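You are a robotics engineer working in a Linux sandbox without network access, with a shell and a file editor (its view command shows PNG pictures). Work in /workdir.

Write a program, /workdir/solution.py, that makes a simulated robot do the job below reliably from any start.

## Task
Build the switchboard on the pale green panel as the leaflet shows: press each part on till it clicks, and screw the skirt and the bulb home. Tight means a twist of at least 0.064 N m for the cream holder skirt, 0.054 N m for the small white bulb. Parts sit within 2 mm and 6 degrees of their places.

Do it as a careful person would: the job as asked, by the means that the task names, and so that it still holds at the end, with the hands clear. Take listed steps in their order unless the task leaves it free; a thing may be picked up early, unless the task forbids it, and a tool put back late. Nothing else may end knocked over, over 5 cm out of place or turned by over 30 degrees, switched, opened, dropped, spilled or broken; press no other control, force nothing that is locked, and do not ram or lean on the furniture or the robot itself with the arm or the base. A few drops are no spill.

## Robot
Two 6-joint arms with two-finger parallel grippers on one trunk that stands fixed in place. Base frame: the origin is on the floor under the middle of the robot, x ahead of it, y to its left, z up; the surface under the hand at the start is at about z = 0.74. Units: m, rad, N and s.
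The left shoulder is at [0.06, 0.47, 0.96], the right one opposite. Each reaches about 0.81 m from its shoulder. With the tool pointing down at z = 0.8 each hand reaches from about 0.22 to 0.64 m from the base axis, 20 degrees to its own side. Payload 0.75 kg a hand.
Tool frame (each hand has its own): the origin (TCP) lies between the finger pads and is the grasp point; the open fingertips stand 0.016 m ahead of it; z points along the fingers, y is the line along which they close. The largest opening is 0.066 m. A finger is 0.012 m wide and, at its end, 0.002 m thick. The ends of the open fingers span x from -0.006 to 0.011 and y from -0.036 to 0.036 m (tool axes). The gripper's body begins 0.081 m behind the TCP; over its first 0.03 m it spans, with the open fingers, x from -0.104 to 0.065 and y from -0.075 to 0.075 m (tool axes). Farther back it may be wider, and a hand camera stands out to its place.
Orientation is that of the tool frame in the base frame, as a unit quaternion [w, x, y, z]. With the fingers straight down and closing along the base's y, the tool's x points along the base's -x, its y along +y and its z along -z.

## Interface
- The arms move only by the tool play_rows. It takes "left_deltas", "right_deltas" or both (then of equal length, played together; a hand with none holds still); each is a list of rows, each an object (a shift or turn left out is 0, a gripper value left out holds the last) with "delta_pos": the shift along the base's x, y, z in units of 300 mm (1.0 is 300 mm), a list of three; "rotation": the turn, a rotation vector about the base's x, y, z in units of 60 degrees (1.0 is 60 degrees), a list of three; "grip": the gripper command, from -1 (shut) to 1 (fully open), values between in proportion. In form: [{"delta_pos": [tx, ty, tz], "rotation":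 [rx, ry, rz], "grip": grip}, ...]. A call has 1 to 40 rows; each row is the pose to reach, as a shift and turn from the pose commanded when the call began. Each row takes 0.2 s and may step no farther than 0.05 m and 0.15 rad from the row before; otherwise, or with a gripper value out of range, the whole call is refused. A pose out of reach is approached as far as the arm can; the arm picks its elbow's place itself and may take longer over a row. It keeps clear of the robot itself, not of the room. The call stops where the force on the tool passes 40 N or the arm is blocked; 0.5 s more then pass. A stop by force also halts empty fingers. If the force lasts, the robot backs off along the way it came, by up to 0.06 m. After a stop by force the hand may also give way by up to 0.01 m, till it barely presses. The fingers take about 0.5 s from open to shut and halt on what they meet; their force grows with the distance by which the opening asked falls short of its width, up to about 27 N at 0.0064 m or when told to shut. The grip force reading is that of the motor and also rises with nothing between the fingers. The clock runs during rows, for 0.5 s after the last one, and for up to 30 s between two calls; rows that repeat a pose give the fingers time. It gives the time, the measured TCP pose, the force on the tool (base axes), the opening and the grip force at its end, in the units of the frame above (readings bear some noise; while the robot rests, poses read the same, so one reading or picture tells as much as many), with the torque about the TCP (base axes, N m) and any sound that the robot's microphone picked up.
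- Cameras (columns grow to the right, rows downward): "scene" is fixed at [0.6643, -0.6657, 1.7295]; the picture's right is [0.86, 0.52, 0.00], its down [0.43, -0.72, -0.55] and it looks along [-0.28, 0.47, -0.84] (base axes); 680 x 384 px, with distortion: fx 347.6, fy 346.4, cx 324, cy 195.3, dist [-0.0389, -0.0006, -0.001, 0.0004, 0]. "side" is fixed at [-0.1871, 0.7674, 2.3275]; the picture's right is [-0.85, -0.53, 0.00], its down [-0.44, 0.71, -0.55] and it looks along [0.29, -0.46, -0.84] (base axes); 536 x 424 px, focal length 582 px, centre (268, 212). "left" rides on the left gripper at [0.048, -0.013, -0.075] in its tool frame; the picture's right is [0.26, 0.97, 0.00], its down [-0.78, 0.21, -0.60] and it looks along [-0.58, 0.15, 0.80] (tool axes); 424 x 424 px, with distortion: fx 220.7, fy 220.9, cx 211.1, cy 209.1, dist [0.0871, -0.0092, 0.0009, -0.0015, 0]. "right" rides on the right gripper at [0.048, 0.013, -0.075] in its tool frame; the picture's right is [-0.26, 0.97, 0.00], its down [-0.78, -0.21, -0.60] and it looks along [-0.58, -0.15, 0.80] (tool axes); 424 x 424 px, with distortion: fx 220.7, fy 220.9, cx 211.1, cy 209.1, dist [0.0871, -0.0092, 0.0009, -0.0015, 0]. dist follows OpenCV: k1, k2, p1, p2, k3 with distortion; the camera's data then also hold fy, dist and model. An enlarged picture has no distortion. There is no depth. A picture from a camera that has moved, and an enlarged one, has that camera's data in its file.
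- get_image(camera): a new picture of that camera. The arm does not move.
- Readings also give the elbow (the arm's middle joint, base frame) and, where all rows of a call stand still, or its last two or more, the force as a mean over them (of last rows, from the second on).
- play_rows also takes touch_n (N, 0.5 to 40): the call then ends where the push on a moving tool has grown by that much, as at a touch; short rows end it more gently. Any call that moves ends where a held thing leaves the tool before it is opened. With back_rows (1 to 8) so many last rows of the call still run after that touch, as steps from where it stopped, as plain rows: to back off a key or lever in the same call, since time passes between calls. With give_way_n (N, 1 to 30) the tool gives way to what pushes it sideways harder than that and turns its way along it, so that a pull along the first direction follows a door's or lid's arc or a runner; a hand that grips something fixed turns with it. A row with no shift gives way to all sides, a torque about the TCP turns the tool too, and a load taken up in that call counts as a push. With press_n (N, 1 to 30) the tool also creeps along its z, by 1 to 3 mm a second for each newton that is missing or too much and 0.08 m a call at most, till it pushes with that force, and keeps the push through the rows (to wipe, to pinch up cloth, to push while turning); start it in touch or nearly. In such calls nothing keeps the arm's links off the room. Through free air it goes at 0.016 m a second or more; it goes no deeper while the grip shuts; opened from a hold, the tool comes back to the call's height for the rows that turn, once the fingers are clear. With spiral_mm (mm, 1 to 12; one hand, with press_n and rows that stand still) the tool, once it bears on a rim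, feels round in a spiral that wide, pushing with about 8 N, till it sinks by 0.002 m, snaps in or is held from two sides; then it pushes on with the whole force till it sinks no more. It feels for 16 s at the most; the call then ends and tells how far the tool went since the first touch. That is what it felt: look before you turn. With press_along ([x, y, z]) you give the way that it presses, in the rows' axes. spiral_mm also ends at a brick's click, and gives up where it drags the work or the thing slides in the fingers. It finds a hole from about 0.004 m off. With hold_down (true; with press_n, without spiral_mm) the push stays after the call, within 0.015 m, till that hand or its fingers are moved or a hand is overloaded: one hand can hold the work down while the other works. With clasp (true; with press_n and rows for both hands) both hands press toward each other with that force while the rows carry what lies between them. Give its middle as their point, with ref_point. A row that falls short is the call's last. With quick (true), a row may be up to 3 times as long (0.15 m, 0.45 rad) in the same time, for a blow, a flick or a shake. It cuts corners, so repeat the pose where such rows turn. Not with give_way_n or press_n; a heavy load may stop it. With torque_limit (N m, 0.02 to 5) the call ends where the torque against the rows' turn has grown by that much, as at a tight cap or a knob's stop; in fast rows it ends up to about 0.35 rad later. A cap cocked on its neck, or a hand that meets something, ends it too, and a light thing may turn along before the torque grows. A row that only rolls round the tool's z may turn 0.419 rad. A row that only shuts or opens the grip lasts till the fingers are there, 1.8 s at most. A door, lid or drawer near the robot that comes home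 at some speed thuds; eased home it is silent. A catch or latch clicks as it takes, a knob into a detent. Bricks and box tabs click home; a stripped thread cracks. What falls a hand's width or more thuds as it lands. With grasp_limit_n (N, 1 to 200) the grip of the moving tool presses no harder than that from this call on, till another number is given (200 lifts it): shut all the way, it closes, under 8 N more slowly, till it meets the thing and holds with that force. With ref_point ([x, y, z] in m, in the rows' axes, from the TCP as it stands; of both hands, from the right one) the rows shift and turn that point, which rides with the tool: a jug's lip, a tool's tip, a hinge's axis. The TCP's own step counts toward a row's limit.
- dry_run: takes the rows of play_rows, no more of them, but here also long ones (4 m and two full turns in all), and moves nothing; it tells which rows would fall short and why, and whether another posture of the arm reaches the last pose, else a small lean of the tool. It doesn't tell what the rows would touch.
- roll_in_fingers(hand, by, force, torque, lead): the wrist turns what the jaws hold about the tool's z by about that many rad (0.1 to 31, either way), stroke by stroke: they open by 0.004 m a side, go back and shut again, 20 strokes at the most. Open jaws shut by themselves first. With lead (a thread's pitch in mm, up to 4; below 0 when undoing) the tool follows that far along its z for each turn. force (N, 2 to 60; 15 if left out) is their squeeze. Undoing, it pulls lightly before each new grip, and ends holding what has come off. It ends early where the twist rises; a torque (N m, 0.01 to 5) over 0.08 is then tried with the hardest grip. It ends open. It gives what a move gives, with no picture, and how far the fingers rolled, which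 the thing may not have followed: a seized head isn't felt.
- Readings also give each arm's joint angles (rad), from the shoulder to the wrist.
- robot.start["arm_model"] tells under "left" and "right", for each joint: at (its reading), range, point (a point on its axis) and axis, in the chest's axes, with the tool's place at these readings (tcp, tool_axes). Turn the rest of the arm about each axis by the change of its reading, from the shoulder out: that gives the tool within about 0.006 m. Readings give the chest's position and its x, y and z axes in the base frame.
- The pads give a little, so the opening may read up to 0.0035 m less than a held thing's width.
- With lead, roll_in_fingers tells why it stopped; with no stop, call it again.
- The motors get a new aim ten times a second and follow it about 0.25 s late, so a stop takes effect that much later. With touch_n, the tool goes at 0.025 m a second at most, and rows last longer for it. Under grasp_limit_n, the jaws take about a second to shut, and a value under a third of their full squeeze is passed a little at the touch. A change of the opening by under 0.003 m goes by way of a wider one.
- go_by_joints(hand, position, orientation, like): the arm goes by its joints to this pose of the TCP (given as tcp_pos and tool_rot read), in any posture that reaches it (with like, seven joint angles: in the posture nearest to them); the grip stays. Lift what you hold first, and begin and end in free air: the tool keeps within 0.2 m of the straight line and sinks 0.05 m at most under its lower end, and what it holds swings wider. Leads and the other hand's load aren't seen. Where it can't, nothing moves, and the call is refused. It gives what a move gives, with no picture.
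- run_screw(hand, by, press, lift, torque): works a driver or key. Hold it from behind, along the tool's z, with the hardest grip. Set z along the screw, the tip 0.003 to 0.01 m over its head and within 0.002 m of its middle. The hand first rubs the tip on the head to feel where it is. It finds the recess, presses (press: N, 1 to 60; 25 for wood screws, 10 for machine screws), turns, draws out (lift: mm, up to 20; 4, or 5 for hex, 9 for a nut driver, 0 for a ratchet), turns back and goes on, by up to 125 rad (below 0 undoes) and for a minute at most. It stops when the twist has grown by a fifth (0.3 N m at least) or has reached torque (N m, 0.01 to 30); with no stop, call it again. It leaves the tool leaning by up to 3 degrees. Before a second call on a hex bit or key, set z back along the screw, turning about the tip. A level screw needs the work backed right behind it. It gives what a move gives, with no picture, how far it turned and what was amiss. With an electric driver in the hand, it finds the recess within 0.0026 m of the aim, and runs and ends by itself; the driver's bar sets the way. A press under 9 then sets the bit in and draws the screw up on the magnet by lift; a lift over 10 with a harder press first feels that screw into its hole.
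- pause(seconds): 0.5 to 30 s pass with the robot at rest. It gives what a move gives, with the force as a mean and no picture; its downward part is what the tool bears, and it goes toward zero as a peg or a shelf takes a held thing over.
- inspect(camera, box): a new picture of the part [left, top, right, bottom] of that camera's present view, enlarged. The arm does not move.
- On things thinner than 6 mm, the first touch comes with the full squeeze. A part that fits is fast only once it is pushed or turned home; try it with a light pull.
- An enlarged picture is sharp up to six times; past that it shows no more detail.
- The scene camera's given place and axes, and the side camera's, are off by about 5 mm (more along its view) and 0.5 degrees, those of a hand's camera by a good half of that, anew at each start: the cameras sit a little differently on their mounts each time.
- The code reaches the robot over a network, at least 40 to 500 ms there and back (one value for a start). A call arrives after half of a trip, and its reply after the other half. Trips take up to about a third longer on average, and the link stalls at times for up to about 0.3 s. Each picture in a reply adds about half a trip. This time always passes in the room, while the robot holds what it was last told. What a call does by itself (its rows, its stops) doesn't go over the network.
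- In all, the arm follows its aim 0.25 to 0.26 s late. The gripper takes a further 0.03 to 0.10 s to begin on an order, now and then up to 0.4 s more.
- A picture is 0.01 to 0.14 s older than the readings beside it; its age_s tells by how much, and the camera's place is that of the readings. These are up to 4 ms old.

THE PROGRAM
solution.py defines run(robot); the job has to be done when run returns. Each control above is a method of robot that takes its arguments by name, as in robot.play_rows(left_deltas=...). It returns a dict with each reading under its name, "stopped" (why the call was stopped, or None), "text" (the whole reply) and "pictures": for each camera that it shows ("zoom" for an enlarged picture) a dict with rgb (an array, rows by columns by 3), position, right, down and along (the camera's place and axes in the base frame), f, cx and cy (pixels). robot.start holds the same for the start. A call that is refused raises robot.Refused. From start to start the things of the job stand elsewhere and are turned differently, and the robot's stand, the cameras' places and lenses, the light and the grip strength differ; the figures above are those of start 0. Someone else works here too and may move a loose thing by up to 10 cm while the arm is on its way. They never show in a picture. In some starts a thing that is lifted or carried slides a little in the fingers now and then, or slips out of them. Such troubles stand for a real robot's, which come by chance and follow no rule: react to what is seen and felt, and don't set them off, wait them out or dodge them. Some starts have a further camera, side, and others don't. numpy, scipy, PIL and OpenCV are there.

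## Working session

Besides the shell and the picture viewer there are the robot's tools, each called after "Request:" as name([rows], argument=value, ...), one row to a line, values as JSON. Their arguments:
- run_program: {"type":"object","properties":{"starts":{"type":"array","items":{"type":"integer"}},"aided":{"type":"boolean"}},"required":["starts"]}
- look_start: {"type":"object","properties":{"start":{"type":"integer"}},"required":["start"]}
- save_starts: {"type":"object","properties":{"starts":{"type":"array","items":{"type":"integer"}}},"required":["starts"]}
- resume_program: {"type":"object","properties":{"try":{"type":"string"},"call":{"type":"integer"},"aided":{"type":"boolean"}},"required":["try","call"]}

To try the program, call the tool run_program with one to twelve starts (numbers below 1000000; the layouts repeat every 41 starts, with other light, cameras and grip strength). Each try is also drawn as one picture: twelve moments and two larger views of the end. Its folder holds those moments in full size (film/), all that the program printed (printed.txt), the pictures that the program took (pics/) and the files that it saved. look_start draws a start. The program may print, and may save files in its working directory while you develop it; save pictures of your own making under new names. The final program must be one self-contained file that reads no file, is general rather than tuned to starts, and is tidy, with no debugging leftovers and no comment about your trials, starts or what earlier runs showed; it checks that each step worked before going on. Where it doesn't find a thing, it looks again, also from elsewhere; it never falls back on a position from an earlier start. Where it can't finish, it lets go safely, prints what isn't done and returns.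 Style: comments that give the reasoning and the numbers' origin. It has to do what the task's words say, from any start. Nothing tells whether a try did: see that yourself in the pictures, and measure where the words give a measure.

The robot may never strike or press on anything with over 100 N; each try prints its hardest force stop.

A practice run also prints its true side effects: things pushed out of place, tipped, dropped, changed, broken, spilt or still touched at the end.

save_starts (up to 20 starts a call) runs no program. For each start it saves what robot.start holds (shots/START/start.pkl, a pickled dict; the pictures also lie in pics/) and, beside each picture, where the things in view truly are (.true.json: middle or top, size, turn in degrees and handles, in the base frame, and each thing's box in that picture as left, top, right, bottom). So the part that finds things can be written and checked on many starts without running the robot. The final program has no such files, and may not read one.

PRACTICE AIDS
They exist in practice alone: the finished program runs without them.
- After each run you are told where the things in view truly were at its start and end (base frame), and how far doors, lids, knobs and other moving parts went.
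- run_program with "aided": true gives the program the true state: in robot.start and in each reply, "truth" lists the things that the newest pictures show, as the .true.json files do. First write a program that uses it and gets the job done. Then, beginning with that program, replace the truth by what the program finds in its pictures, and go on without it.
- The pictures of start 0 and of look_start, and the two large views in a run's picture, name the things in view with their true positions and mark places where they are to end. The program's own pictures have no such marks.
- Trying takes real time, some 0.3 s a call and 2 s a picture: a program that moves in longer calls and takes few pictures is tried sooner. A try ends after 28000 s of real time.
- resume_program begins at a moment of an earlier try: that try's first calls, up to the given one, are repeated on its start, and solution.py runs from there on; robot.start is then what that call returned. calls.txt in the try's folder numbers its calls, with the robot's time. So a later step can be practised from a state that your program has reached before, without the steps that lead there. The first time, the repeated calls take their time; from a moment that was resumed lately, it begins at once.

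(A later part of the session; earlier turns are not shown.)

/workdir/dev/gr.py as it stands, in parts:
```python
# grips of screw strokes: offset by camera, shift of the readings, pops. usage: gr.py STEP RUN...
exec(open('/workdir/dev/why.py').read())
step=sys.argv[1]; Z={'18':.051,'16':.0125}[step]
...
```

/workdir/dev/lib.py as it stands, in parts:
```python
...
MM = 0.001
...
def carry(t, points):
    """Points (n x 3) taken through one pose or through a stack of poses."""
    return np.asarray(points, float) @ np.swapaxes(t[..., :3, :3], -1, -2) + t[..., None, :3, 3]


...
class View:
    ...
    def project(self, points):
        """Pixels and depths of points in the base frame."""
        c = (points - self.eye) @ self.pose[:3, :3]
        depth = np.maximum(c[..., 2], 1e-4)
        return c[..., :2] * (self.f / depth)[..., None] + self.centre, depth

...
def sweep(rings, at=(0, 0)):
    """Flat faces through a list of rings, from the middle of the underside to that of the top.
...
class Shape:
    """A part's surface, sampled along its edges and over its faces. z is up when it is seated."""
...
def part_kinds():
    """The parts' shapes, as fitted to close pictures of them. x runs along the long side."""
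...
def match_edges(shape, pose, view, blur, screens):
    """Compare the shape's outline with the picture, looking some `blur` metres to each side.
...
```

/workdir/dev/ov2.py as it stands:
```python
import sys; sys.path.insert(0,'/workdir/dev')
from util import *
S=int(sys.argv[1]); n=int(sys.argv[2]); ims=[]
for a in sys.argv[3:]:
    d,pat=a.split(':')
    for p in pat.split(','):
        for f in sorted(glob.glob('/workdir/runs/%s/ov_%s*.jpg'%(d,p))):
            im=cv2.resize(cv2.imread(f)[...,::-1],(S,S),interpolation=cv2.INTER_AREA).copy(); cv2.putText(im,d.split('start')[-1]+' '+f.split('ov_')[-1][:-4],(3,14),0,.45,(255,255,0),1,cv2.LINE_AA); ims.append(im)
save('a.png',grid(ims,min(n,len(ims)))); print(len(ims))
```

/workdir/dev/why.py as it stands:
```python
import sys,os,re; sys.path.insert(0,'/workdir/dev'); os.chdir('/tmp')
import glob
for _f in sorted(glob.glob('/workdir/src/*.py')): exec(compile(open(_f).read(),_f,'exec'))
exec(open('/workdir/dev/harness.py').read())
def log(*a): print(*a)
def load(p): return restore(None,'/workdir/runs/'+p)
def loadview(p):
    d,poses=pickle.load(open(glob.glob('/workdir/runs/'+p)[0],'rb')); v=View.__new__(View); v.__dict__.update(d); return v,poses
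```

View /workdir/view/a.png

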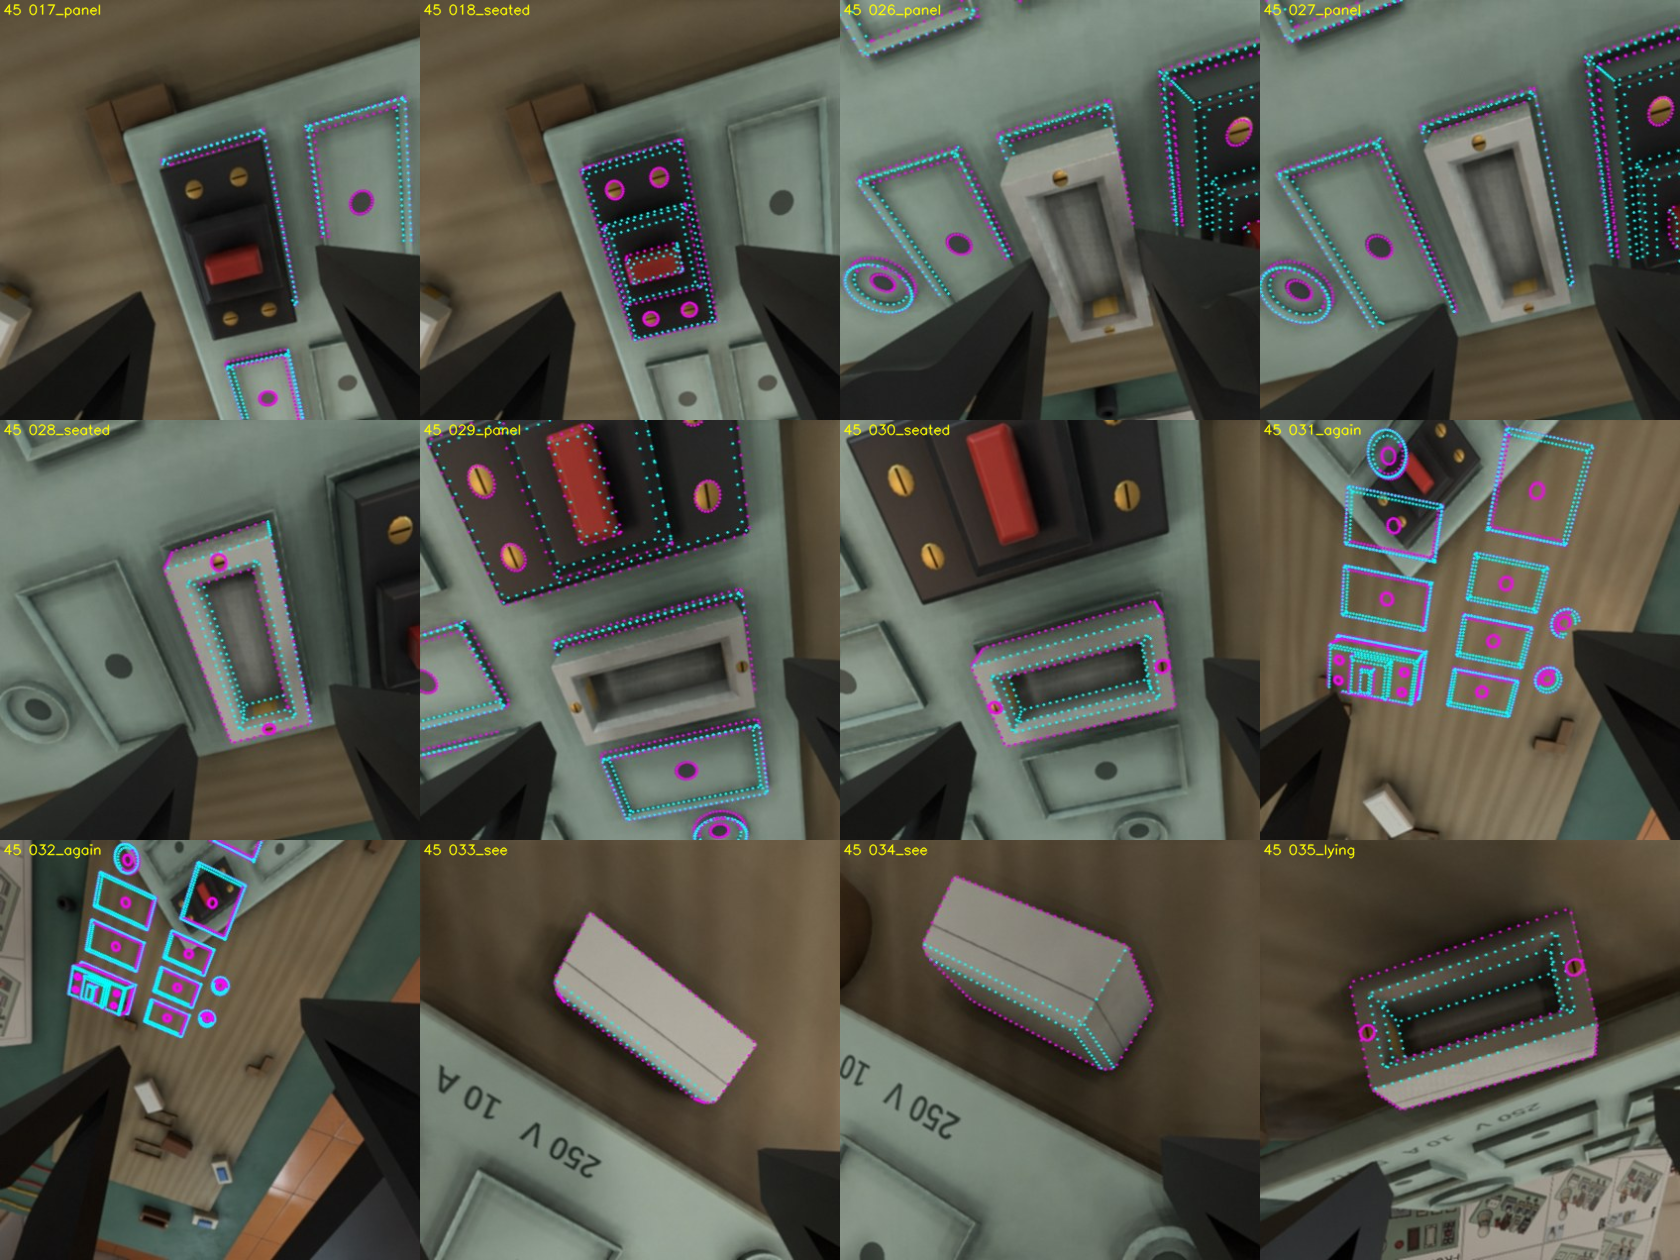

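```bash
cd /workdir; ls runs/028_start45 | grep -v "^v_\|^ov_" ; sed -n 160,232p runs/028_start45/calls.txt | cut -c1-220
```

```text
calls.txt
film
film.png
log.txt
pics
printed.txt
solution.py
state_00.pkl
state_01.pkl
state_02.pkl
state_05.pkl
trace.txt
160 321.0 s play_rows
161 322.1 s play_rows
162 323.0 s play_rows
163 323.9 s play_rows
164 324.7 s play_rows
165 326.0 s play_rows
166 328.3 s play_rows
167 328.6 s inspect
168 330.9 s play_rows
169 331.1 s inspect
170 334.1 s play_rows
171 334.2 s inspect
172 339.0 s play_rows
173 339.2 s inspect
174 340.6 s play_rows
175 342.1 s play_rows
176 343.2 s play_rows
177 344.5 s play_rows
178 346.0 s play_rows
179 346.1 s inspect
180 350.1 s play_rows
181 350.2 s inspect
182 352.0 s play_rows
183 352.2 s inspect
184 353.9 s play_rows
185 355.0 s play_rows
186 356.1 s play_rows
187 357.0 s play_rows
188 357.9 s play_rows
189 358.7 s play_rows
190 359.6 s play_rows
191 360.5 s play_rows
192 361.4 s play_rows
193 362.6 s play_rows
194 363.9 s play_rows
195 365.6 s play_rows
196 366.9 s play_rows
197 367.1 s inspect
198 368.8 s play_rows
199 370.3 s play_rows
200 371.4 s play_rows
201 372.4 s play_rows
202 373.6 s play_rows
203 374.7 s play_rows
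204 375.6 s play_rows
205 376.5 s play_rows
206 377.3 s play_rows
207 378.2 s play_rows
208 379.1 s play_rows
209 380.0 s play_rows
210 380.9 s play_rows
211 382.0 s play_rows
212 383.7 s play_rows
213 387.4 s play_rows
214 387.6 s inspect
215 389.4 s play_rows
216 390.8 s play_rows
217 391.9 s play_rows
218 393.8 s play_rows
219 394.9 s play_rows
220 395.7 s play_rows
221 396.6 s play_rows
222 397.5 s play_rows
223 398.4 s play_rows
224 399.3 s play_rows
225 400.1 s play_rows
226 401.0 s play_rows
227 402.1 s play_rows
228 404.0 s play_rows
229 413.4 s play_rows
230 414.6 s play_rows
231 416.5 s play_rows
232 417.9 s play_rows
```

```bash
cd /workdir; awk '/===== 13/,/===== 14/' runs/028_start51/log.txt | grep -v "^     F\|_panel" | cut -c1-200 | head -150
```

```text
===== 13 ('lens', 'lamp body')
    175_see lens 0 q0.92 (313 392)
    176_see
  plan left total 7.3  pinch [ 0.  0. 11.] lean 7 in part 8 w 18 open 29
    177_lying share 0.93 [-0.35 -0.13 -0.06]
  at [-0.05 -0.11 -0.36] [-1.9 -0.2  6.5]
  shut 17.2
    178_held share 0.81 w 17.2 [-0.45 -0.65  0.59] [-0.1  -0.17 -0.01]
  place: direct inf via 6.8 (6.7) drop 0 [0.27 0.   0.74] up 1.0
    179_held share 0.81 w 17.2 [ 0.07 -0.09 -0.17] [-0.08  0.12 -0.01]
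  down [-0.2  -0.39 -0.93] [-4.9  8.3  5.2]
    180_see lens 0 q0.93 (271 0)
    181_see
  plan right total 0.7  pinch [ 0.  0. 11.] lean 8 in part 8 w 18 open 29
    182_lying share 0.88 [-0.31 -0.36 -0.56]
  at [ 0.03 -0.87  0.23] [ -5.5 -13.3   5.1]
  shut 17.1
    183_held share 0.86 w 17.1 [ 0.85 -0.35 -0.15] [ 0.01  0.07 -0.02]
    wide 0.64 -> 0.73
    184_held share 0.73 w 17.1 [-2.96 -0.52  2.67] [  0.3  -33.17   0.11]
  TROUBLE Trouble the lens has slid in the fingers fetch>press_on>line_up>check_grasp
    186_held share 0.84 w 17.1 [-0.35 -0.18  0.58] [ 0.15 -1.14  0.08]
    187_held share 0.79 w 17.1 [-0.18 -0.09  0.59] [-0.03 -0.61 -0.01]
     near [-0.13  1.09 17.11] [ 0.16 -0.16 -0.03] [2.2 2.  4.6] 17.1 []
    189_held share 0.81 w 17.1 [-0.11 -0.1   0.24] [-0.05  0.17 -0.02]
     step [-0.21 -0.16 12.48] [ 0.23 -0.21  0.02] [-4.3 -2.1  5.5] 17.1 []
     step [ 0.68  0.68 12.13] [-0.07  0.06  0.09] [1.7 2.2 5.8] 17.1 []
     mouth [-0.16  0.12 10.21] [ 0.02 -0.07  0.06] [3.7 4.  5.1] 17.1 []
     in0 [-0.19  0.2   7.01] [ 0.01 -0.18  0.06] [-2.8 -3.4  5. ] 17.1 []
     in0 [0.6  0.89 5.36] [-0.18  0.08  0.11] [1.7 2.3 5.2] 17.1 []
     in0 [0.61 0.79 4.86] [-0.18  0.08  0.11] [-6.4 -8.3  5.5] 17.1 []
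     relaxed [0.61 0.79 4.86] [-0.18  0.08  0.11] [-6.4 -8.3  5.5] 17.1 []
    192_seated share 0.65 [ 0.11 -0.1  -6.83] [1.43 1.2  0.  ]
    tips [-0.85 -0.18 -2.05] [-6.4 -5.9  4.1]
    194_seated share 0.49 [ 0.07  0.13 -0.93] [ 0.58 -0.11 -0.  ]
  at [-0.03 -0.46 -0.4 ] [-3.5 -3.   5. ]
  TROUBLE Missing the lens is not in its seat as it should be secure>press_again
  !! call 715 recover>let_go>open_to ['heard: pop']
    195_again share 0.52 [0.5  0.13 0.06]
    196_see lens 0 q0.69 (563 -109)
    197_see
    199_seated share 0.66 [-0.37 -0.23 -4.73] [ 0.62 -0.32 -0.  ]
    tips [0.45 0.65 1.12] [1.8 1.7 4.9]
  !! call 730 secure>push_home>press ['heard: snap']
  MEND 1 lamp body
    201_seated share 0.71 [ 0.22  0.2  -0.63] [ 0.58 -0.54 -0.  ]
  at [-0.92 -0.14 -0.66] [-9.4 -6.5  4.3]
  !! call 740 secure>mend>press_again>grip_gently>open_to ['heard: pop']
  !! call 741 secure>mend>press_again>grip_gently>open_to ['heard: snap']
  MEND 1 lens
    203_seated share 0.50 [ 0.11 -0.12 -1.57] [-0.21  0.36 -0.01]
    tips [ 0.57  0.83 -0.31] [-6.6 -4.5  3.8]
  MEND 1 lamp body
    205_seated share 0.68 [ 0.21  0.23 -0.51] [ 0.59 -0.59  0.  ]
  at [-0.2   0.41  1.47] [4.4 3.6 3.8]
  MEND 1 lens
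    207_seated share 0.49 [ 0.06 -0.12 -1.51] [-0.37  0.34  0.  ]
    tips [0.52 0.29 0.5 ] [0.9 1.6 5.6]
  MEND 1 lamp body
    209_seated share 0.74 [ 0.21  0.2  -0.47] [ 0.53 -0.49  0.  ]
  at [-0.41 -0.08 -1.99] [5.7 3.8 4.7]
  !! call 797 secure>mend>press_again>grip_gently>open_to ['heard: pop']
  !! call 798 secure>mend>press_again>grip_gently>open_to ['heard: snap']
  MEND 1 lens
    211_seated share 0.40 [ 0.25  0.43 -6.74] [ 0.2  -0.04  0.01]
    tips [1.   0.06 1.08] [2.8 3.  5.4]
  MEND 1 brown base
    213_seated share 0.65 [-0.14 -0.8  -0.35] [-2.22 -0.04 -0.73]
  at [-0.68  0.26 -0.23] [-3.5 -3.1  4.6]
  MEND 1 brown carrier
    215_seated share 0.62 [ 0.03 -0.25 -0.33] [-0.91  0.25 -0.01]
    tips [1.3  0.41 1.13] [3.6 1.3 7.1]
  MEND 1 lamp body
    217_seated share 0.72 [ 0.25  0.18 -0.54] [ 0.51 -0.63 -0.  ]
  at [-0.24  0.12  0.98] [-10.9  -8.9  -2.7]
  !! call 860 secure>mend>press_again>press ['heard: pop']
  !! call 861 secure>mend>press_again>press ['heard: snap']
  MEND 1 lens
    219_seated share 0.53 [ 0.12 -0.11 -1.69] [-0.31  0.26 -0.01]
    tips [0.82 0.67 0.13] [2.7 2.6 5.2]
  MEND 1 lamp body
    221_seated share 0.70 [ 0.21  0.07 -0.45] [ 0.21 -0.45  0.  ]
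  at [-0.2   0.4   1.43] [-11.5  -8.5  -2.8]
  !! call 893 secure>mend>press_again>let_go>open_to ['heard: pop']
  MEND 2 lens
    223_seated share 0.56 [-0.01  0.05 -2.04] [ 0.14  0.67 -0.  ]
    tips [0.9  0.74 0.21] [3.7 3.5 5.8]
  !! call 905 secure>mend>push_home>press ['heard: snap']
  UNBALANCED 1
    225_seated share 0.45 [-0.23 -0.18 -1.87] [-0.61  1.15 -0.01]
== state 14 call 909 t 1598 real 1453
===== 14 ('holder', 'holder')
```

```bash
cd /workdir; python3 dev/ov2.py 420 4 028_start51:183,184,187,189,190,192,194,196,199,201,203,225; ls runs/028_start45/pics | head; cat runs/028_start45/printed.txt | head
```

```text
12
000_left.json
000_left.png
000_right.json
000_right.png
000_scene.json
000_scene.png
000_side.json
000_side.png
005_zoom.json
005_zoom.png
FAILED [1, 2, 5] Trouble(Trouble('the seat is not to be made out'))
```

View /workdir/view/a.png

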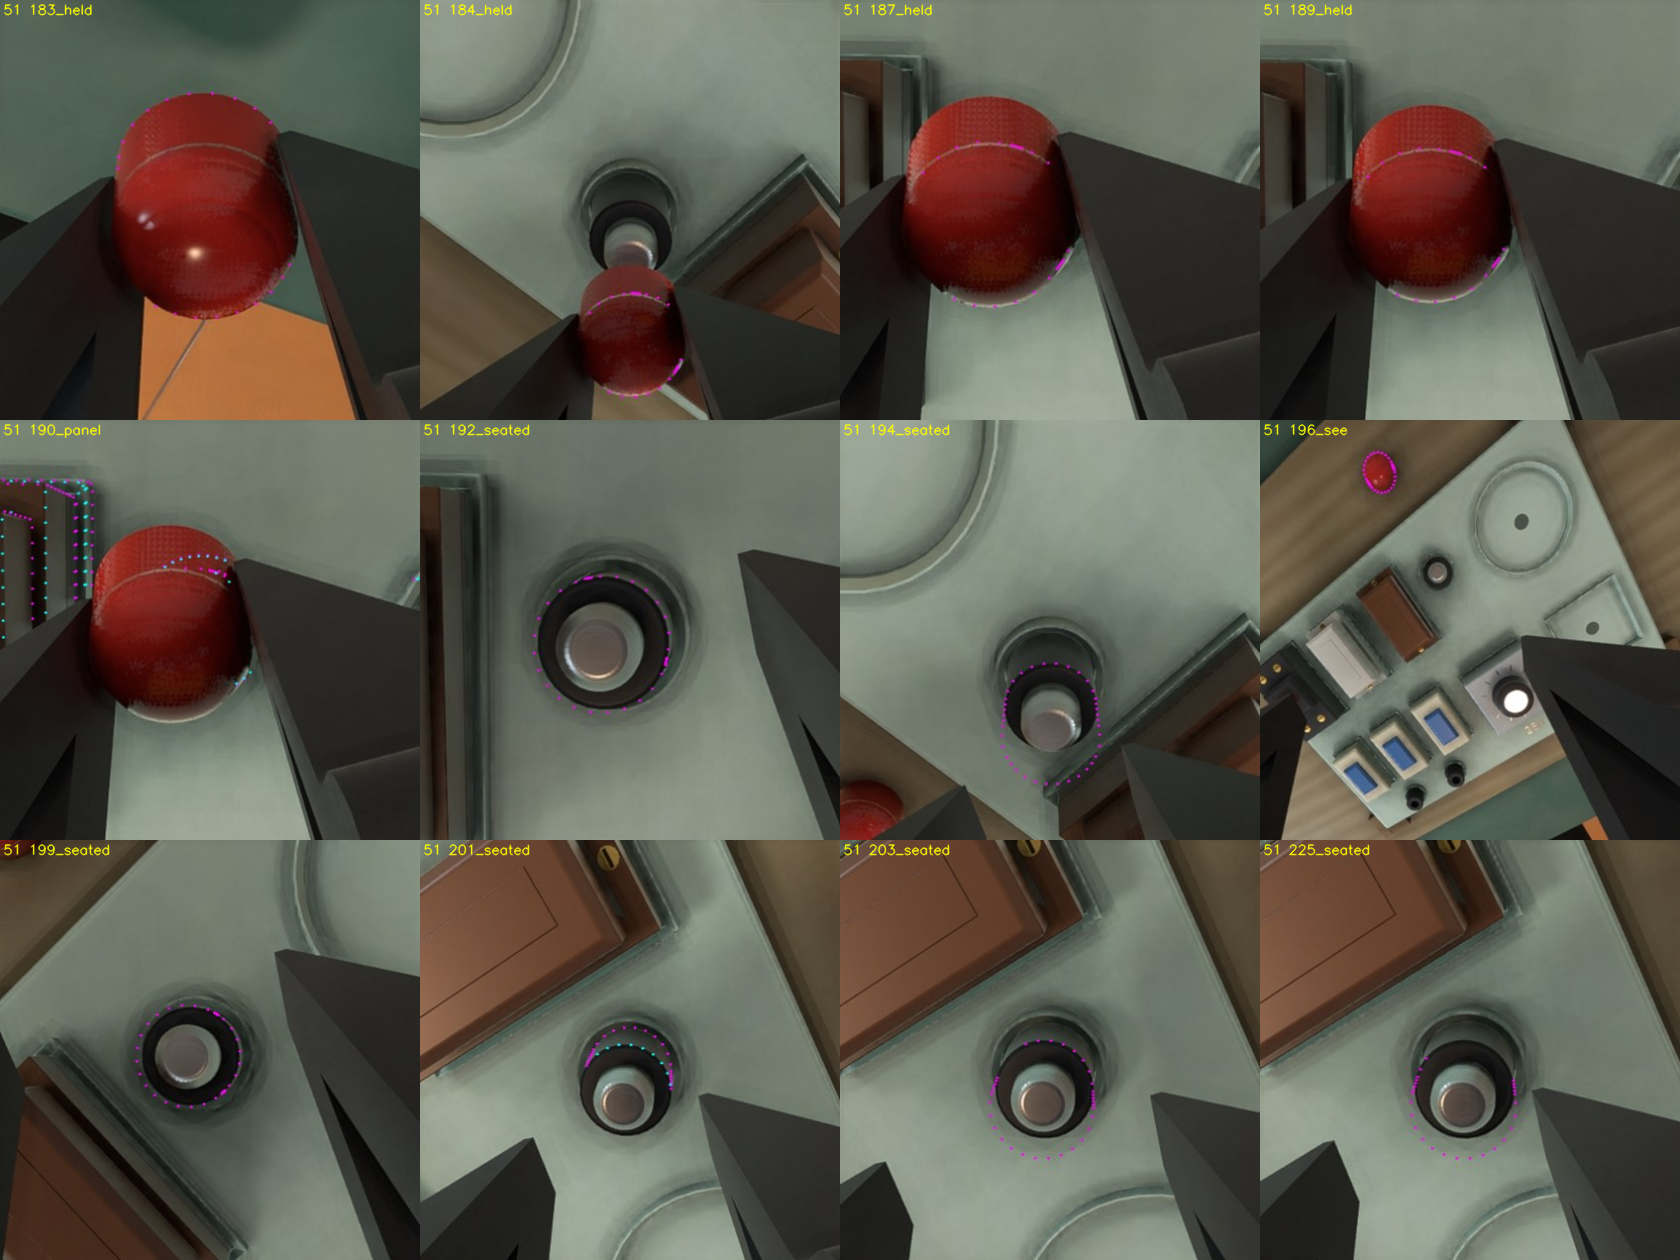

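```bash
cd /workdir; grep -h "!! call" runs/02[3-8]*/log.txt | grep heard | sed 's/.*call [0-9]* //' | sed 's/.*>\([a-z_]*\) \[/\1 [/' | sed "s/'stopped[^']*', //" | sort | uniq -c | sort -rn | head -50; echo; grep -l "does not click" runs/02*/log.txt; grep -c UNBAL runs/02[3-8]*/log.txt | grep -v ":0"; echo; grep -n "lens" src/d_table.py; sed -n 60,158p src/d_shapes.py
```

```text
    882 press ['heard: snap']
    199 open_to ['heard: pop']
    105 steer ['heard: snap']
     90 open_to ['heard: snap']
     87 stroke ['heard: pop']
     25 steer ['heard: pop']
     14 relax ['heard: pop']
     10 move ['heard: pop']
      8 relax ['heard: snap']
      5 press ['heard: snap, pop']
      4 stroke ['heard: snap']
      4 press ['heard: pop']
      2 travel ['heard: pop']
      2 stroke ['heard: pop', 'stopped in row 9 (right hand): the torque grew by the amount asked; the commanded pose is now the measured one']
      2 stroke ['heard: pop', 'stopped in row 3 (right hand): the torque grew by the amount asked; the commanded pose is now the measured one']
      2 stroke ['heard: pop', 'stopped in row 13 (right hand): the torque grew by the amount asked; the commanded pose is now the measured one']
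      2 steer ['heard: snap, pop']
      1 travel ['heard: thud']
      1 stroke ['heard: snap', 'stopped in row 5 (right hand): the torque grew by the amount asked; the commanded pose is now the measured one']
      1 stroke ['heard: snap', 'stopped in row 24 (right hand): the torque grew by the amount asked; the commanded pose is now the measured one']
      1 stroke ['heard: snap', 'stopped in row 17 (right hand): the torque grew by the amount asked; the commanded pose is now the measured one']
      1 stroke ['heard: snap', 'stopped in row 12 (right hand): the torque grew by the amount asked; the commanded pose is now the measured one']
      1 stroke ['heard: pop', 'stopped in row 5 (right hand): the torque grew by the amount asked; the commanded pose is now the measured one']
      1 stroke ['heard: pop', 'stopped in row 2 (right hand): the torque grew by the amount asked; the commanded pose is now the measured one']
      1 stroke ['heard: pop', 'stopped in row 17 (right hand): the torque grew by the amount asked; the commanded pose is now the measured one']
      1 stroke ['heard: pop', 'stopped in row 12 (right hand): the torque grew by the amount asked; the commanded pose is now the measured one']
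      1 steer ['heard: snap, snap']
      1 steer ['heard: pop, snap']
      1 screw_home ['heard: snap']
      1 press ['heard: pop', 'stopped in row 1 (right hand): the force on the tool passed its limit at 40 N (the readings are from after the stop); the commanded pose is now the me']
      1 press ['heard: pop', 'stopped in row 1 (left hand): the force on the tool passed its limit at 40 N (the readings are from after the stop); the commanded pose is now the mea']
      1 jump ['heard: pop']

runs/022_start21/log.txt
runs/025_start31/log.txt
runs/028_start45/log.txt
runs/023_start1/log.txt:1
runs/023_start14/log.txt:1
runs/023_start5/log.txt:1
runs/028_start51/log.txt:1

80:        "lens": Kind(
    def __init__(self, *sweeps):
        self.rounded = sweeps[0][2]
        self.faces = np.vstack([s[0].reshape(-1, 4, 3) for s in sweeps])
        self.corners = np.unique(self.faces.reshape(-1, 3), axis=0)
        self.low, self.high = self.corners.min(0), self.corners.max(0)
        self.middle = (self.low + self.high) / 2
        self.radius = np.linalg.norm(self.corners - self.middle, axis=1).max()
        self.sweeps = sweeps
        self.sample_edges()

    def sample_edges(self):
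        edges = []
        for faces, colours, rounded in self.sweeps:
            normals = unit(face_normals(faces))
            for band, k in np.ndindex(faces.shape[:2]):
                a, b, _, d = faces[band, k]
                here, beside, below = normals[band, k], normals[band, k - 1], normals[max(band - 1, 0), k]
                # How plainly an edge shows when the faces on both sides are seen: fully where
                # the colour changes, faintly at a crease, not at all on a smooth bend.
                painted = band == 0 or colours[band] != colours[band - 1]
                edges.append((a, b, here, below, 1.0 if painted else 0.4 * (here @ below < 0.85)))
                edges.append((a, d, here, beside, 0.4 * (not rounded and here @ beside < 0.85)))
        samples = []
        for a, b, *rest in edges:
            length = np.linalg.norm(b - a)
            count = int(length / (2.2 * MM) + 0.8)
            samples += [(a + (b - a) * (k + 0.5) / count, unit(b - a), length / count, *rest)
                        for k in range(count)]
        (self.edge_points, self.edge_ways, self.edge_lengths, self.normals_a, self.normals_b,
         self.edge_marks) = map(np.array, zip(*samples))

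    def sample_faces(self, count=220):
        """Spots of equal area, and how large each of them looks from each of the DIRECTIONS."""
        colours = np.concatenate([np.repeat(s[1], s[0].shape[1]) for s in self.sweeps])
        normals = face_normals(self.faces)
        areas = np.linalg.norm(normals, axis=1)
        k = np.arange(count) + 0.5
        place = np.interp(k / count * areas.sum(), np.r_[0, np.cumsum(areas)], np.arange(len(areas) + 1))
        which, u, v = place.astype(int), place[:, None] % 1, (k[:, None] * 0.618034) % 1
        a, b, c, d = np.moveaxis(self.faces[which], 1, 0)
        # Faces narrow toward one side, so the way across is warped to keep the spots even.
        near, far = (np.linalg.norm(e, axis=1, keepdims=True) for e in (b - a, c - d))
        v = v * (near + far) / (near + np.sqrt(near ** 2 + v * (far ** 2 - near ** 2)))
        self.spots = (a + (b - a) * u) * (1 - v) + (d + (c - d) * u) * v
        self.spot_normals, self.spot_colours = unit(normals[which]), colours[which]
        self.spot_sizes = np.array([
            np.maximum(self.spot_normals @ way, 0) * ~hidden(self.spots, way, self.faces, 0.05 * MM)
            for way in DIRECTIONS]) * areas.sum() / count

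    def outline(self, eye):
        """The edge samples that show from an eye in the shape's frame, and how plainly."""
        rays = eye - self.edge_points
        front_a, front_b = (rays * self.normals_a).sum(1) > 0, (rays * self.normals_b).sum(1) > 0
        marks = np.where(front_a != front_b, 1.0, self.edge_marks * front_a)
        ids = np.flatnonzero(marks)
        lifted = self.edge_points[ids] + 0.1 * MM * (self.normals_a[ids] + self.normals_b[ids])
        ids = ids[~hidden(lifted, eye, self.faces)]
        return ids, marks[ids]


class Solid:
    """A box, or an upright cylinder, in the base frame."""

    def __init__(self, pose, low, high, rounded=False):
        low, high = np.array(low, float), np.array(high, float)
        self.pose = pose @ frame(position=(low + high) / 2)
        self.half, self.rounded = (high - low) / 2, rounded

    def distance(self, points):
        """Signed distance of each point from the surface."""
        local = np.abs(self.pose[:3, :3].T @ (points - self.pose[:3, 3]).reshape(-1, 3).T)
        if self.rounded:
            beyond = np.array([np.hypot(local[0], local[1]) - self.half[0], local[2] - self.half[2]])
        else:
            beyond = local - self.half[:, None]
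        distances = np.sqrt((np.maximum(beyond, 0) ** 2).sum(0)) + np.minimum(beyond.max(0), 0)
        return distances.reshape(points.shape[:-1])


def finger_section(z):
    """A finger's edges in x and its inner and outer face beyond half the opening, in mm.

    Measured in the other hand's pictures: the fingers are wedges, and their inner faces lean
    so that the tips meet first.
    """
    heights = [-77, -60, -49, -34, 16]
    return (np.interp(z, heights, [-22, -25, -29, -22, -2.5]),
            np.interp(z, heights, [22, 25, 28, 18, 7.5]),
            np.interp(z, heights, [6, 6, 5, 4, 0]), np.interp(z, heights, [28, 28, 27, 25, 1.5]))


def finger_faces(opening, margin=1.5):
    """Both fingers in the tool frame, grown by a margin in mm, as faces that hide things."""
    loops = []
    for z in (-60, -49, -34, 16 + margin):
        left, right, inner, outer = np.array(finger_section(z)) + margin * np.array([-1, 1, -1, 1])
        loops.append([(right, outer, z), (left, outer, z), (left, inner, z), (right, inner, z)])
    one = loft(loops).reshape(-1, 4, 3) + [0, opening / 2, 0]
    return np.vstack([one, one[:, ::-1] * [1, -1, 1]])
```

```bash
cd /workdir; cat src/d_table.py; for f in runs/02[5-8]*/log.txt; do awk -v f=$f '/^=====/{s=$0} /wide/{w=$0; getline; split(w,a," "); if (a[4]>a[2]+0.08) print substr(f,6,11), s, w, $0}' $f; done | cut -c1-200
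```

```text
# ---------------------------------------------------------------------------------------------
# The parts
# ---------------------------------------------------------------------------------------------

def screw(x, y, z, radius):
    return sweep(["brass", (radius, z + 0.3), (0, z + 0.5)], (x, y))


def plate(colour, x, y, z, *half):
    return sweep([colour, (*half, z + 0.1), (*np.zeros(len(half)), z + 0.11)], (x, y))


class Kind:
    """A sort of part.

    `folds` tells how many turns about z leave it the same, `bands` (half length, half width,
    from z, to z; the best first) where the fingers hold it, `blocks` what takes up room, and
    `tilts` the angles by which it may lie tipped over sideways. All lengths in mm.
    """

    def __init__(self, sweeps, folds, bands, blocks, tilts=(90,)):
        self.shape = Shape(*sweeps)
        self.shape.sample_faces()
        self.colour = sweeps[0][1][1]
        self.turns = frame(spin(2, np.arange(folds) * 2 * np.pi / folds))
        self.bands, self.blocks = np.atleast_2d(bands) * MM, np.array(blocks) * MM
        self.rests = [np.eye(3)] + [spin(0, tilt * DEG) for tilt in tilts]

    def solids(self, pose):
        return [Solid(pose, (-x, -y, low), (x, y, high), self.shape.rounded)
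                for x, y, low, high in self.blocks]


def fuse_base(colour):
    return Kind([sweep([colour, (0, 0, 0), (24.9, 11.4, 0), (26.9, 13.4, 2), (26.9, 13.4, 19),
                        (22.9, 9.3, 19), (20.9, 7.3, 17), (20.9, 7.3, 8), (0, 0, 8)]),
                 screw(24.9, 0, 19, 1.8), screw(-24.9, 0, 19, 1.8)],
                2, (26.9, 13.4, 2, 19), [(26.9, 13.4, 0, 19)], (90, 180))


def fuse_carrier(colour):
    return Kind([sweep([colour, (0, 0, 0), (18.6, 5, 0), (20.6, 7, 2), (20.6, 7, 11), (21.9, 11.4, 11.01),
                        (21.9, 11.4, 24), (19.9, 9.4, 26), (0, 0, 26)])],
                2, (21.9, 11.4, 11, 24), [(20.6, 7, 0, 11), (21.9, 11.4, 11, 26)], (90, 64, 180))


def part_kinds():
    """The parts' shapes, as fitted to close pictures of them. x runs along the long side."""
    sides = (1, -1)
    return {
        "breaker": Kind(
            [sweep(["black", (0, 0, 0), (27.8, 13.8, 0), (29.8, 15.8, 2), (29.8, 15.8, 25.4),
                    (28.3, 14.3, 26.8), (12.9, 12.9, 26.8), (12.9, 12.9, 33), (10.9, 10.9, 35),
                    (3.7, 7.9, 35), "red", (3.7, 7.9, 41.4), (2.7, 6.7, 43), (0, 0, 43)]),
             *(screw(22 * a, 7 * b, 26.8, 2.6) for a in sides for b in sides)],
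            2, (29.8, 15.8, 2, 25), [(29.8, 15.8, 0, 27), (13, 13, 27, 43)]),
        "white base": fuse_base("white"), "brown base": fuse_base("brown"),
        "white carrier": fuse_carrier("white"), "brown carrier": fuse_carrier("brown"),
        "switch": Kind(
            [sweep(["cream", (0, 0, 0), (20.2, 10.1, 0), (21.8, 11.9, 1.8), (21.8, 11.9, 17.3),
                    (20.2, 10.1, 19), (12.8, 6.9, 19), "blue", (12.8, 6.9, 22), (10.9, 4.9, 24), (0, 0, 24)])],
            2, (21.8, 11.9, 2, 17), [(21.8, 11.9, 0, 19), (13, 7, 19, 24)]),
        "bush": Kind(
            [sweep(["black", (3.5, 8.5), (3.5, 0), (5.55, 0), (6.88, 1.5), (6.88, 16), (5.9, 17), (3.5, 17),
                    (3.5, 8.5)])],
            24, (6.8, 6.8, 2, 16), [(7, 7, 0, 17)], (90, 180)),
        "regulator": Kind(
            [sweep(["grey", (0, 0, 0), (20.8, 20.8, 0), (22.8, 22.8, 2), (22.8, 22.8, 22.2),
                    (21.6, 21.6, 23.6), (0, 0, 23.6)]),
             sweep(["steel", (3, 23.6), (3, 32), (1, 34), (0, 34)])],
            4, (22.8, 22.8, 2, 22), [(22.8, 22.8, 0, 24), (3, 3, 24, 34)]),
        "lamp body": Kind(
            [sweep(["black", (0, 0), (7, 0), (8.8, 1.8), (8.8, 17), (5.6, 17),
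                    "steel", (5.6, 23), (3.8, 25), (0, 25)])],
            24, (8.9, 8.9, 2, 16.5), [(8.9, 8.9, 0, 17), (5.6, 5.6, 17, 25)]),
        "knob": Kind(
            [sweep(["black", (0, 10), (3.2, 10), (3.2, 2), (5.2, 0), (12.3, 0), (12.3, 13.7), (10.5, 16.2),
                    (7.5, 16.2), "steel", (0, 16.2)])],
            24, (12.3, 12.3, 0, 14), [(12.3, 12.3, 0, 16)], (90, 180)),
        "lens": Kind(
            [sweep(["red", (0, 8), (5.8, 8), (5.8, 2), (7.8, 0), (8.85, 0), (8.85, 12.7), (8.2, 14.4),
                    (6.5, 15.8), (3.5, 16.7), (0, 17)])],
            24, (9, 9, 0, 13), [(9, 9, 0, 17)], (90, 120, 180)),
        "holder": Kind(
            [sweep(["white", (0, 0), (25, 0), (27, 2), (27, 14), (13.8, 14), "brass", (15.7, 16), (15.7, 38.2),
                    (15.4, 38.2), (13.6, 36.1), (13.6, 16), "black", (4, 16), "brass", (0, 16)])],
            24, [(15.7, 15.7, 18, 36), (27, 27, 5, 14)],
            [(27, 27, 0, 14), (15.7, 15.7, 14, 38.2)], (113, 180)),
        "outlet base": Kind(
            [sweep(["black", (0, 0, 0), (19.9, 19.9, 0), (21.8, 21.8, 1.9), (21.8, 21.8, 13),
                    (17.8, 17.8, 13), (17.8, 17.8, 18), (15.8, 15.8, 20), (0, 0, 20)]),
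             *(plate("brass", 0, 9 * s, 20, 5, 3) for s in sides),
             *(screw(11 * s, 0, 20, 2.5) for s in sides)],
            2, (21.8, 21.8, 2, 13), [(21.8, 21.8, 0, 13), (17.8, 17.8, 13, 20)], (90, 180)),
        "skirt": Kind(
            [sweep(["cream", (18.5, 0), (22.8, 0), (20.9, 24.1), (20, 25), (16.5, 25), (16.5, 2), (18.5, 0)])],
            24, (22, 22, 5, 20), [(22.4, 22.4, 0, 25)], (94, 180)),
        "cover": Kind(
            [sweep(["white", (0, 0, 7), (18, 18, 7), (18, 18, 2), (20, 20, 0), (21.9, 21.9, 0),
                    (21.9, 21.9, 10.4), (20.4, 20.4, 12), (0, 0, 12)]),
             *(plate("black", 0, 6.4 * s, 12, 4, 1) for s in sides),
             *(plate("black", 0, 9.4 * s, 12, 2.6) for s in sides)],
            2, (21.9, 21.9, 0, 10.5), [(21.9, 21.9, 0, 12)], (90, 180)),
        "bulb": Kind(
            [sweep(["steel", (0, 0), (10, 0), (12.8, 2.1), (12.8, 20.6), "white", (14.7, 27.3), (20.1, 41.3),
                    (22.1, 47.9), (22.4, 54.9), (20.2, 62.1), (15.4, 68.5), (8.6, 72.8), (0, 74.6)])],
            24, (22.5, 22.5, 46, 54.5),
            [(13, 13, 0, 22), (15.4, 15.4, 22, 29), (18, 18, 29, 36), (22.5, 22.5, 36, 64), (18, 18, 64, 74.6)],
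            (79,)),
    }
025_start21 ===== 2 ('brown base', 'brown base')     wide 0.44 -> 0.66     040_held share 0.66 w 53.2 [ 5.49  0.01 22.42] [-0.55 15.11  0.71]
025_start21 ===== 3 ('white carrier', 'white base')     wide 0.50 -> 0.65     058_held share 0.65 w 21.8 [-0.37 -0.02  2.51] [ 0.14  1.82 -0.16]
025_start22 ===== 16 ('skirt', 'holder')     wide 0.29 -> 0.65     198_held share 0.65 w 43.7 [3.06 0.27 0.83] [  1.62 -23.84   0.67]
025_start24 ===== 16 ('skirt', 'holder')     wide 0.58 -> 0.67     209_held share 0.67 w 43.9 [ 0.01 -0.04  0.13] [-0.08 -0.17  0.07]
025_start28 ===== 13 ('lens', 'lamp body')     wide 0.18 -> 0.45     153_held share 0.45 w 17.2 [-0.95  0.73 -8.68] [-0.01  9.7   0.  ]
025_start29 ===== 4 ('brown carrier', 'brown base')     wide 0.38 -> 0.82     065_held share 0.82 w 43.3 [8.09 1.04 5.3 ] [ 0.19 16.23  0.68]
025_start29 ===== 12 ('knob', 'regulator')     wide 0.43 -> 0.54     156_held share 0.54 w 23.4 [1.04 0.07 0.59] [-0.2   7.2  -0.06]
025_start30 ===== 17 ('cover', 'outlet base')     wide 0.39 -> 0.60     227_held share 0.60 w 43.2 [-0.22  0.04  0.5 ] [-0.36  3.75  0.01]
026_start29 ===== 18 ('bulb', 'holder')     wide 0.43 -> 0.58     079_held share 0.58 w 42.8 [0.92 1.14 0.71] [-2.14 -0.09  5.52]
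027_start12 ===== 13 ('lens', 'lamp body')     wide 0.45 -> 0.54     153_held share 0.54 w 16.6 [-1.32  0.6  -2.42] [ 0.02  6.59 -0.01]
027_start13 ===== 16 ('skirt', 'holder')     wide 0.37 -> 0.64     211_held share 0.64 w 44.4 [ 1.72  0.48 -0.04] [  2.48 -13.49   0.34]
027_start13 ===== 18 ('bulb', 'holder')     wide 0.40 -> 0.72     251_held share 0.72 w 43.3 [-6.41  0.52  1.22] [ -0.81 -17.42   2.09]
027_start19 ===== 13 ('lens', 'lamp body')     wide 0.55 -> 0.67     172_held share 0.67 w 17.2 [-4.73 -0.17 -3.55] [ 0.04  2.68 -0.02]
027_start19 ===== 13 ('lens', 'lamp body')     wide 0.45 -> 0.63     174_held share 0.63 w 17.2 [4.69 0.21 3.71] [-0.01 -2.02  0.  ]
027_start2/      wide 0.28 -> 0.61     016_held share 0.61 w 43.4 [-3.99  0.17 -1.88] [-0.2  20.9   1.09]
027_start2/      wide 0.49 -> 0.58     017_held share 0.58 w 43.4 [-3.49  0.08  0.17] [-0.1  -8.4   0.98]
027_start6/ ===== 13 ('lens', 'lamp body')     wide 0.61 -> 0.73     159_held share 0.73 w 16.9 [-0.34  0.26  1.74] [-0.02  0.48  0.01]
027_start8/ ===== 3 ('white carrier', 'white base')     wide 0.44 -> 0.76     052_held share 0.76 w 42.6 [-5.28  0.26  0.43] [0.17 3.26 0.3 ]
028_start42 ===== 16 ('skirt', 'holder')     wide 0.23 -> 0.74     194_held share 0.74 w 44.2 [ 3.93 -0.08  2.77] [ -0.03 -33.29   0.08]
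028_start42 ===== 16 ('skirt', 'holder')     wide 0.46 -> 0.75     205_held share 0.75 w 43.0 [ 0.74 -0.16  0.62] [ -0.87 -12.68  -0.48]
028_start45 ===== 1 ('white base', 'white base')     wide 0.21 -> 0.36     036_held share 0.36 w 43.0 [3.33 0.33 9.98] [ 0.61 21.25 -1.69]
028_start46 ===== 0 ('breaker', 'breaker')     wide 0.21 -> 0.32     007_held share 0.32 w 32.3 [ 2.59 -0.23 17.56] [-0.29  2.56 -0.01]
028_start46 ===== 0 ('breaker', 'breaker')     wide 0.38 -> 0.60     008_held share 0.60 w 15.1 [-4.84 -0.53  9.71] [ 0.78 -2.75 -0.69]
028_start46 ===== 12 ('knob', 'regulator')     wide 0.43 -> 0.61     157_held share 0.61 w 23.2 [ 2.56  0.47 -2.67] [0.09 7.29 0.01]
028_start51 ===== 13 ('lens', 'lamp body')     wide 0.64 -> 0.73     184_held share 0.73 w 17.1 [-2.96 -0.52  2.67] [  0.3  -33.17   0.11]
028_start52 ===== 3 ('white carrier', 'white base')     wide 0.51 -> 0.69     051_held share 0.69 w 21.7 [-0.22 -0.04  0.51] [-0.02  0.15 -0.05]
028_start56      wide 0.25 -> 0.45     010_held share 0.45 w 22.1 [-5.92  1.02  3.96] [1.19 9.51 1.12]
028_start56 ===== 3 ('white carrier', 'white base')     wide 0.56 -> 0.65     061_held share 0.65 w 21.9 [-0.19 -0.01  0.14] [ 0.08 -0.76 -0.18]
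028_start56 ===== 17 ('cover', 'outlet base')     wide 0.43 -> 0.65     247_held share 0.65 w 43.5 [-0.1  -0.06  0.38] [0.26 1.21 0.18]
028_start56 ===== 17 ('cover', 'outlet base')     wide 0.47 -> 0.66     249_held share 0.66 w 43.5 [ 0.07 -0.04 -0.01] [-0.03  0.07  0.06]
028_start62 ===== 13 ('lens', 'lamp body')     wide 0.63 -> 0.72     173_held share 0.72 w 16.9 [-3.02 -0.36  2.96] [  0.06 -32.14   0.03]
```

```bash
cd /workdir; cat > /tmp/t3.py <<'EOF'
exec(open('/workdir/dev/why.py').read())
K=part_kinds(); sh=K['lens'].shape
ims=[]; rows=[]
for run in sorted(glob.glob('/workdir/runs/028*'))+sorted(glob.glob('/workdir/runs/027*')):
    L=open(run+'/log.txt').read()
    if '===== 13' not in L: continue
    seg=L[L.index('===== 13'):].split('== state')[0]
    for name in re.findall(r'(\d+_(?:held|lying)) share',seg)[:2]:
        v,poses=loadview(run.split('/')[-1]+'/v_%s.pkl'%name); pose=poses[0]
        sc=[]
        for h in np.arange(3,14,.25):
            ring=Shape(sweep(["red",(8.87,h),(8.87,h+.05)])); 
            m=match_edges(ring,pose,v,0.15*MM,v.screens)
            sc.append(0 if m is None else m[3]@m[4]/m[3].sum())
        sc=np.array(sc); print(run[-11:],name,'best h %.2f %.2f'%(np.arange(3,14,.25)[sc.argmax()],sc.max()))
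        if len(ims)<12:
            c=v.project(carry(pose,sh.corners))[0]; lo=np.maximum(c.min(0)-25,0).astype(int); hi=(c.max(0)+25).astype(int)
            ims.append(cv2.resize(v.rgb[lo[1]:hi[1],lo[0]:hi[0]],(300,300),interpolation=cv2.INTER_CUBIC))
cv2.imwrite('/workdir/view/a.png',np.vstack([np.hstack(ims[:6]),np.hstack(ims[6:12])])[...,::-1])
EOF
python3 /tmp/t3.py
```

```text
028_start42 152_lying best h 9.25 0.78
028_start42 153_held best h 8.00 0.71
028_start46 167_lying best h 12.75 0.82
028_start46 168_held best h 13.25 0.86
028_start48 175_lying best h 10.00 0.74
028_start48 176_held best h 9.00 0.66
028_start50 194_lying best h 9.25 0.81
028_start50 195_held best h 9.25 0.69
028_start51 177_lying best h 10.50 0.78
028_start51 178_held best h 10.00 0.72
028_start52 163_lying best h 10.50 0.68
028_start52 164_held best h 10.25 0.61
028_start55 156_lying best h 9.75 0.83
028_start55 157_held best h 9.00 0.78
028_start56 178_lying best h 9.75 0.78
028_start56 179_held best h 9.00 0.83
028_start61 183_lying best h 10.50 0.77
028_start61 184_held best h 10.50 0.69
028_start62 171_lying best h 10.50 0.81
028_start62 172_held best h 9.00 0.79
028_start63 159_lying best h 9.00 0.83
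028_start63 160_held best h 9.00 0.71
/027_start0 171_lying best h 10.25 0.75
/027_start0 172_held best h 10.00 0.66
027_start12 152_lying best h 9.75 0.87
027_start12 153_held best h 8.50 0.62
027_start13 166_lying best h 10.25 0.83
027_start13 167_held best h 9.25 0.79
027_start17 169_lying best h 9.50 0.78
027_start17 170_held best h 9.25 0.63
027_start18 191_lying best h 10.25 0.74
027_start18 192_held best h 11.25 0.78
027_start19 168_lying best h 10.25 0.81
027_start19 169_held best h 9.25 0.88
/027_start2 191_lying best h 11.50 0.79
/027_start2 192_held best h 9.25 0.62
027_start25 155_lying best h 9.75 0.82
027_start25 156_held best h 9.25 0.74
/027_start3 171_lying best h 10.50 0.79
/027_start3 172_held best h 10.75 0.72
/027_start6 157_lying best h 9.75 0.85
/027_start6 158_held best h 9.00 0.79
```

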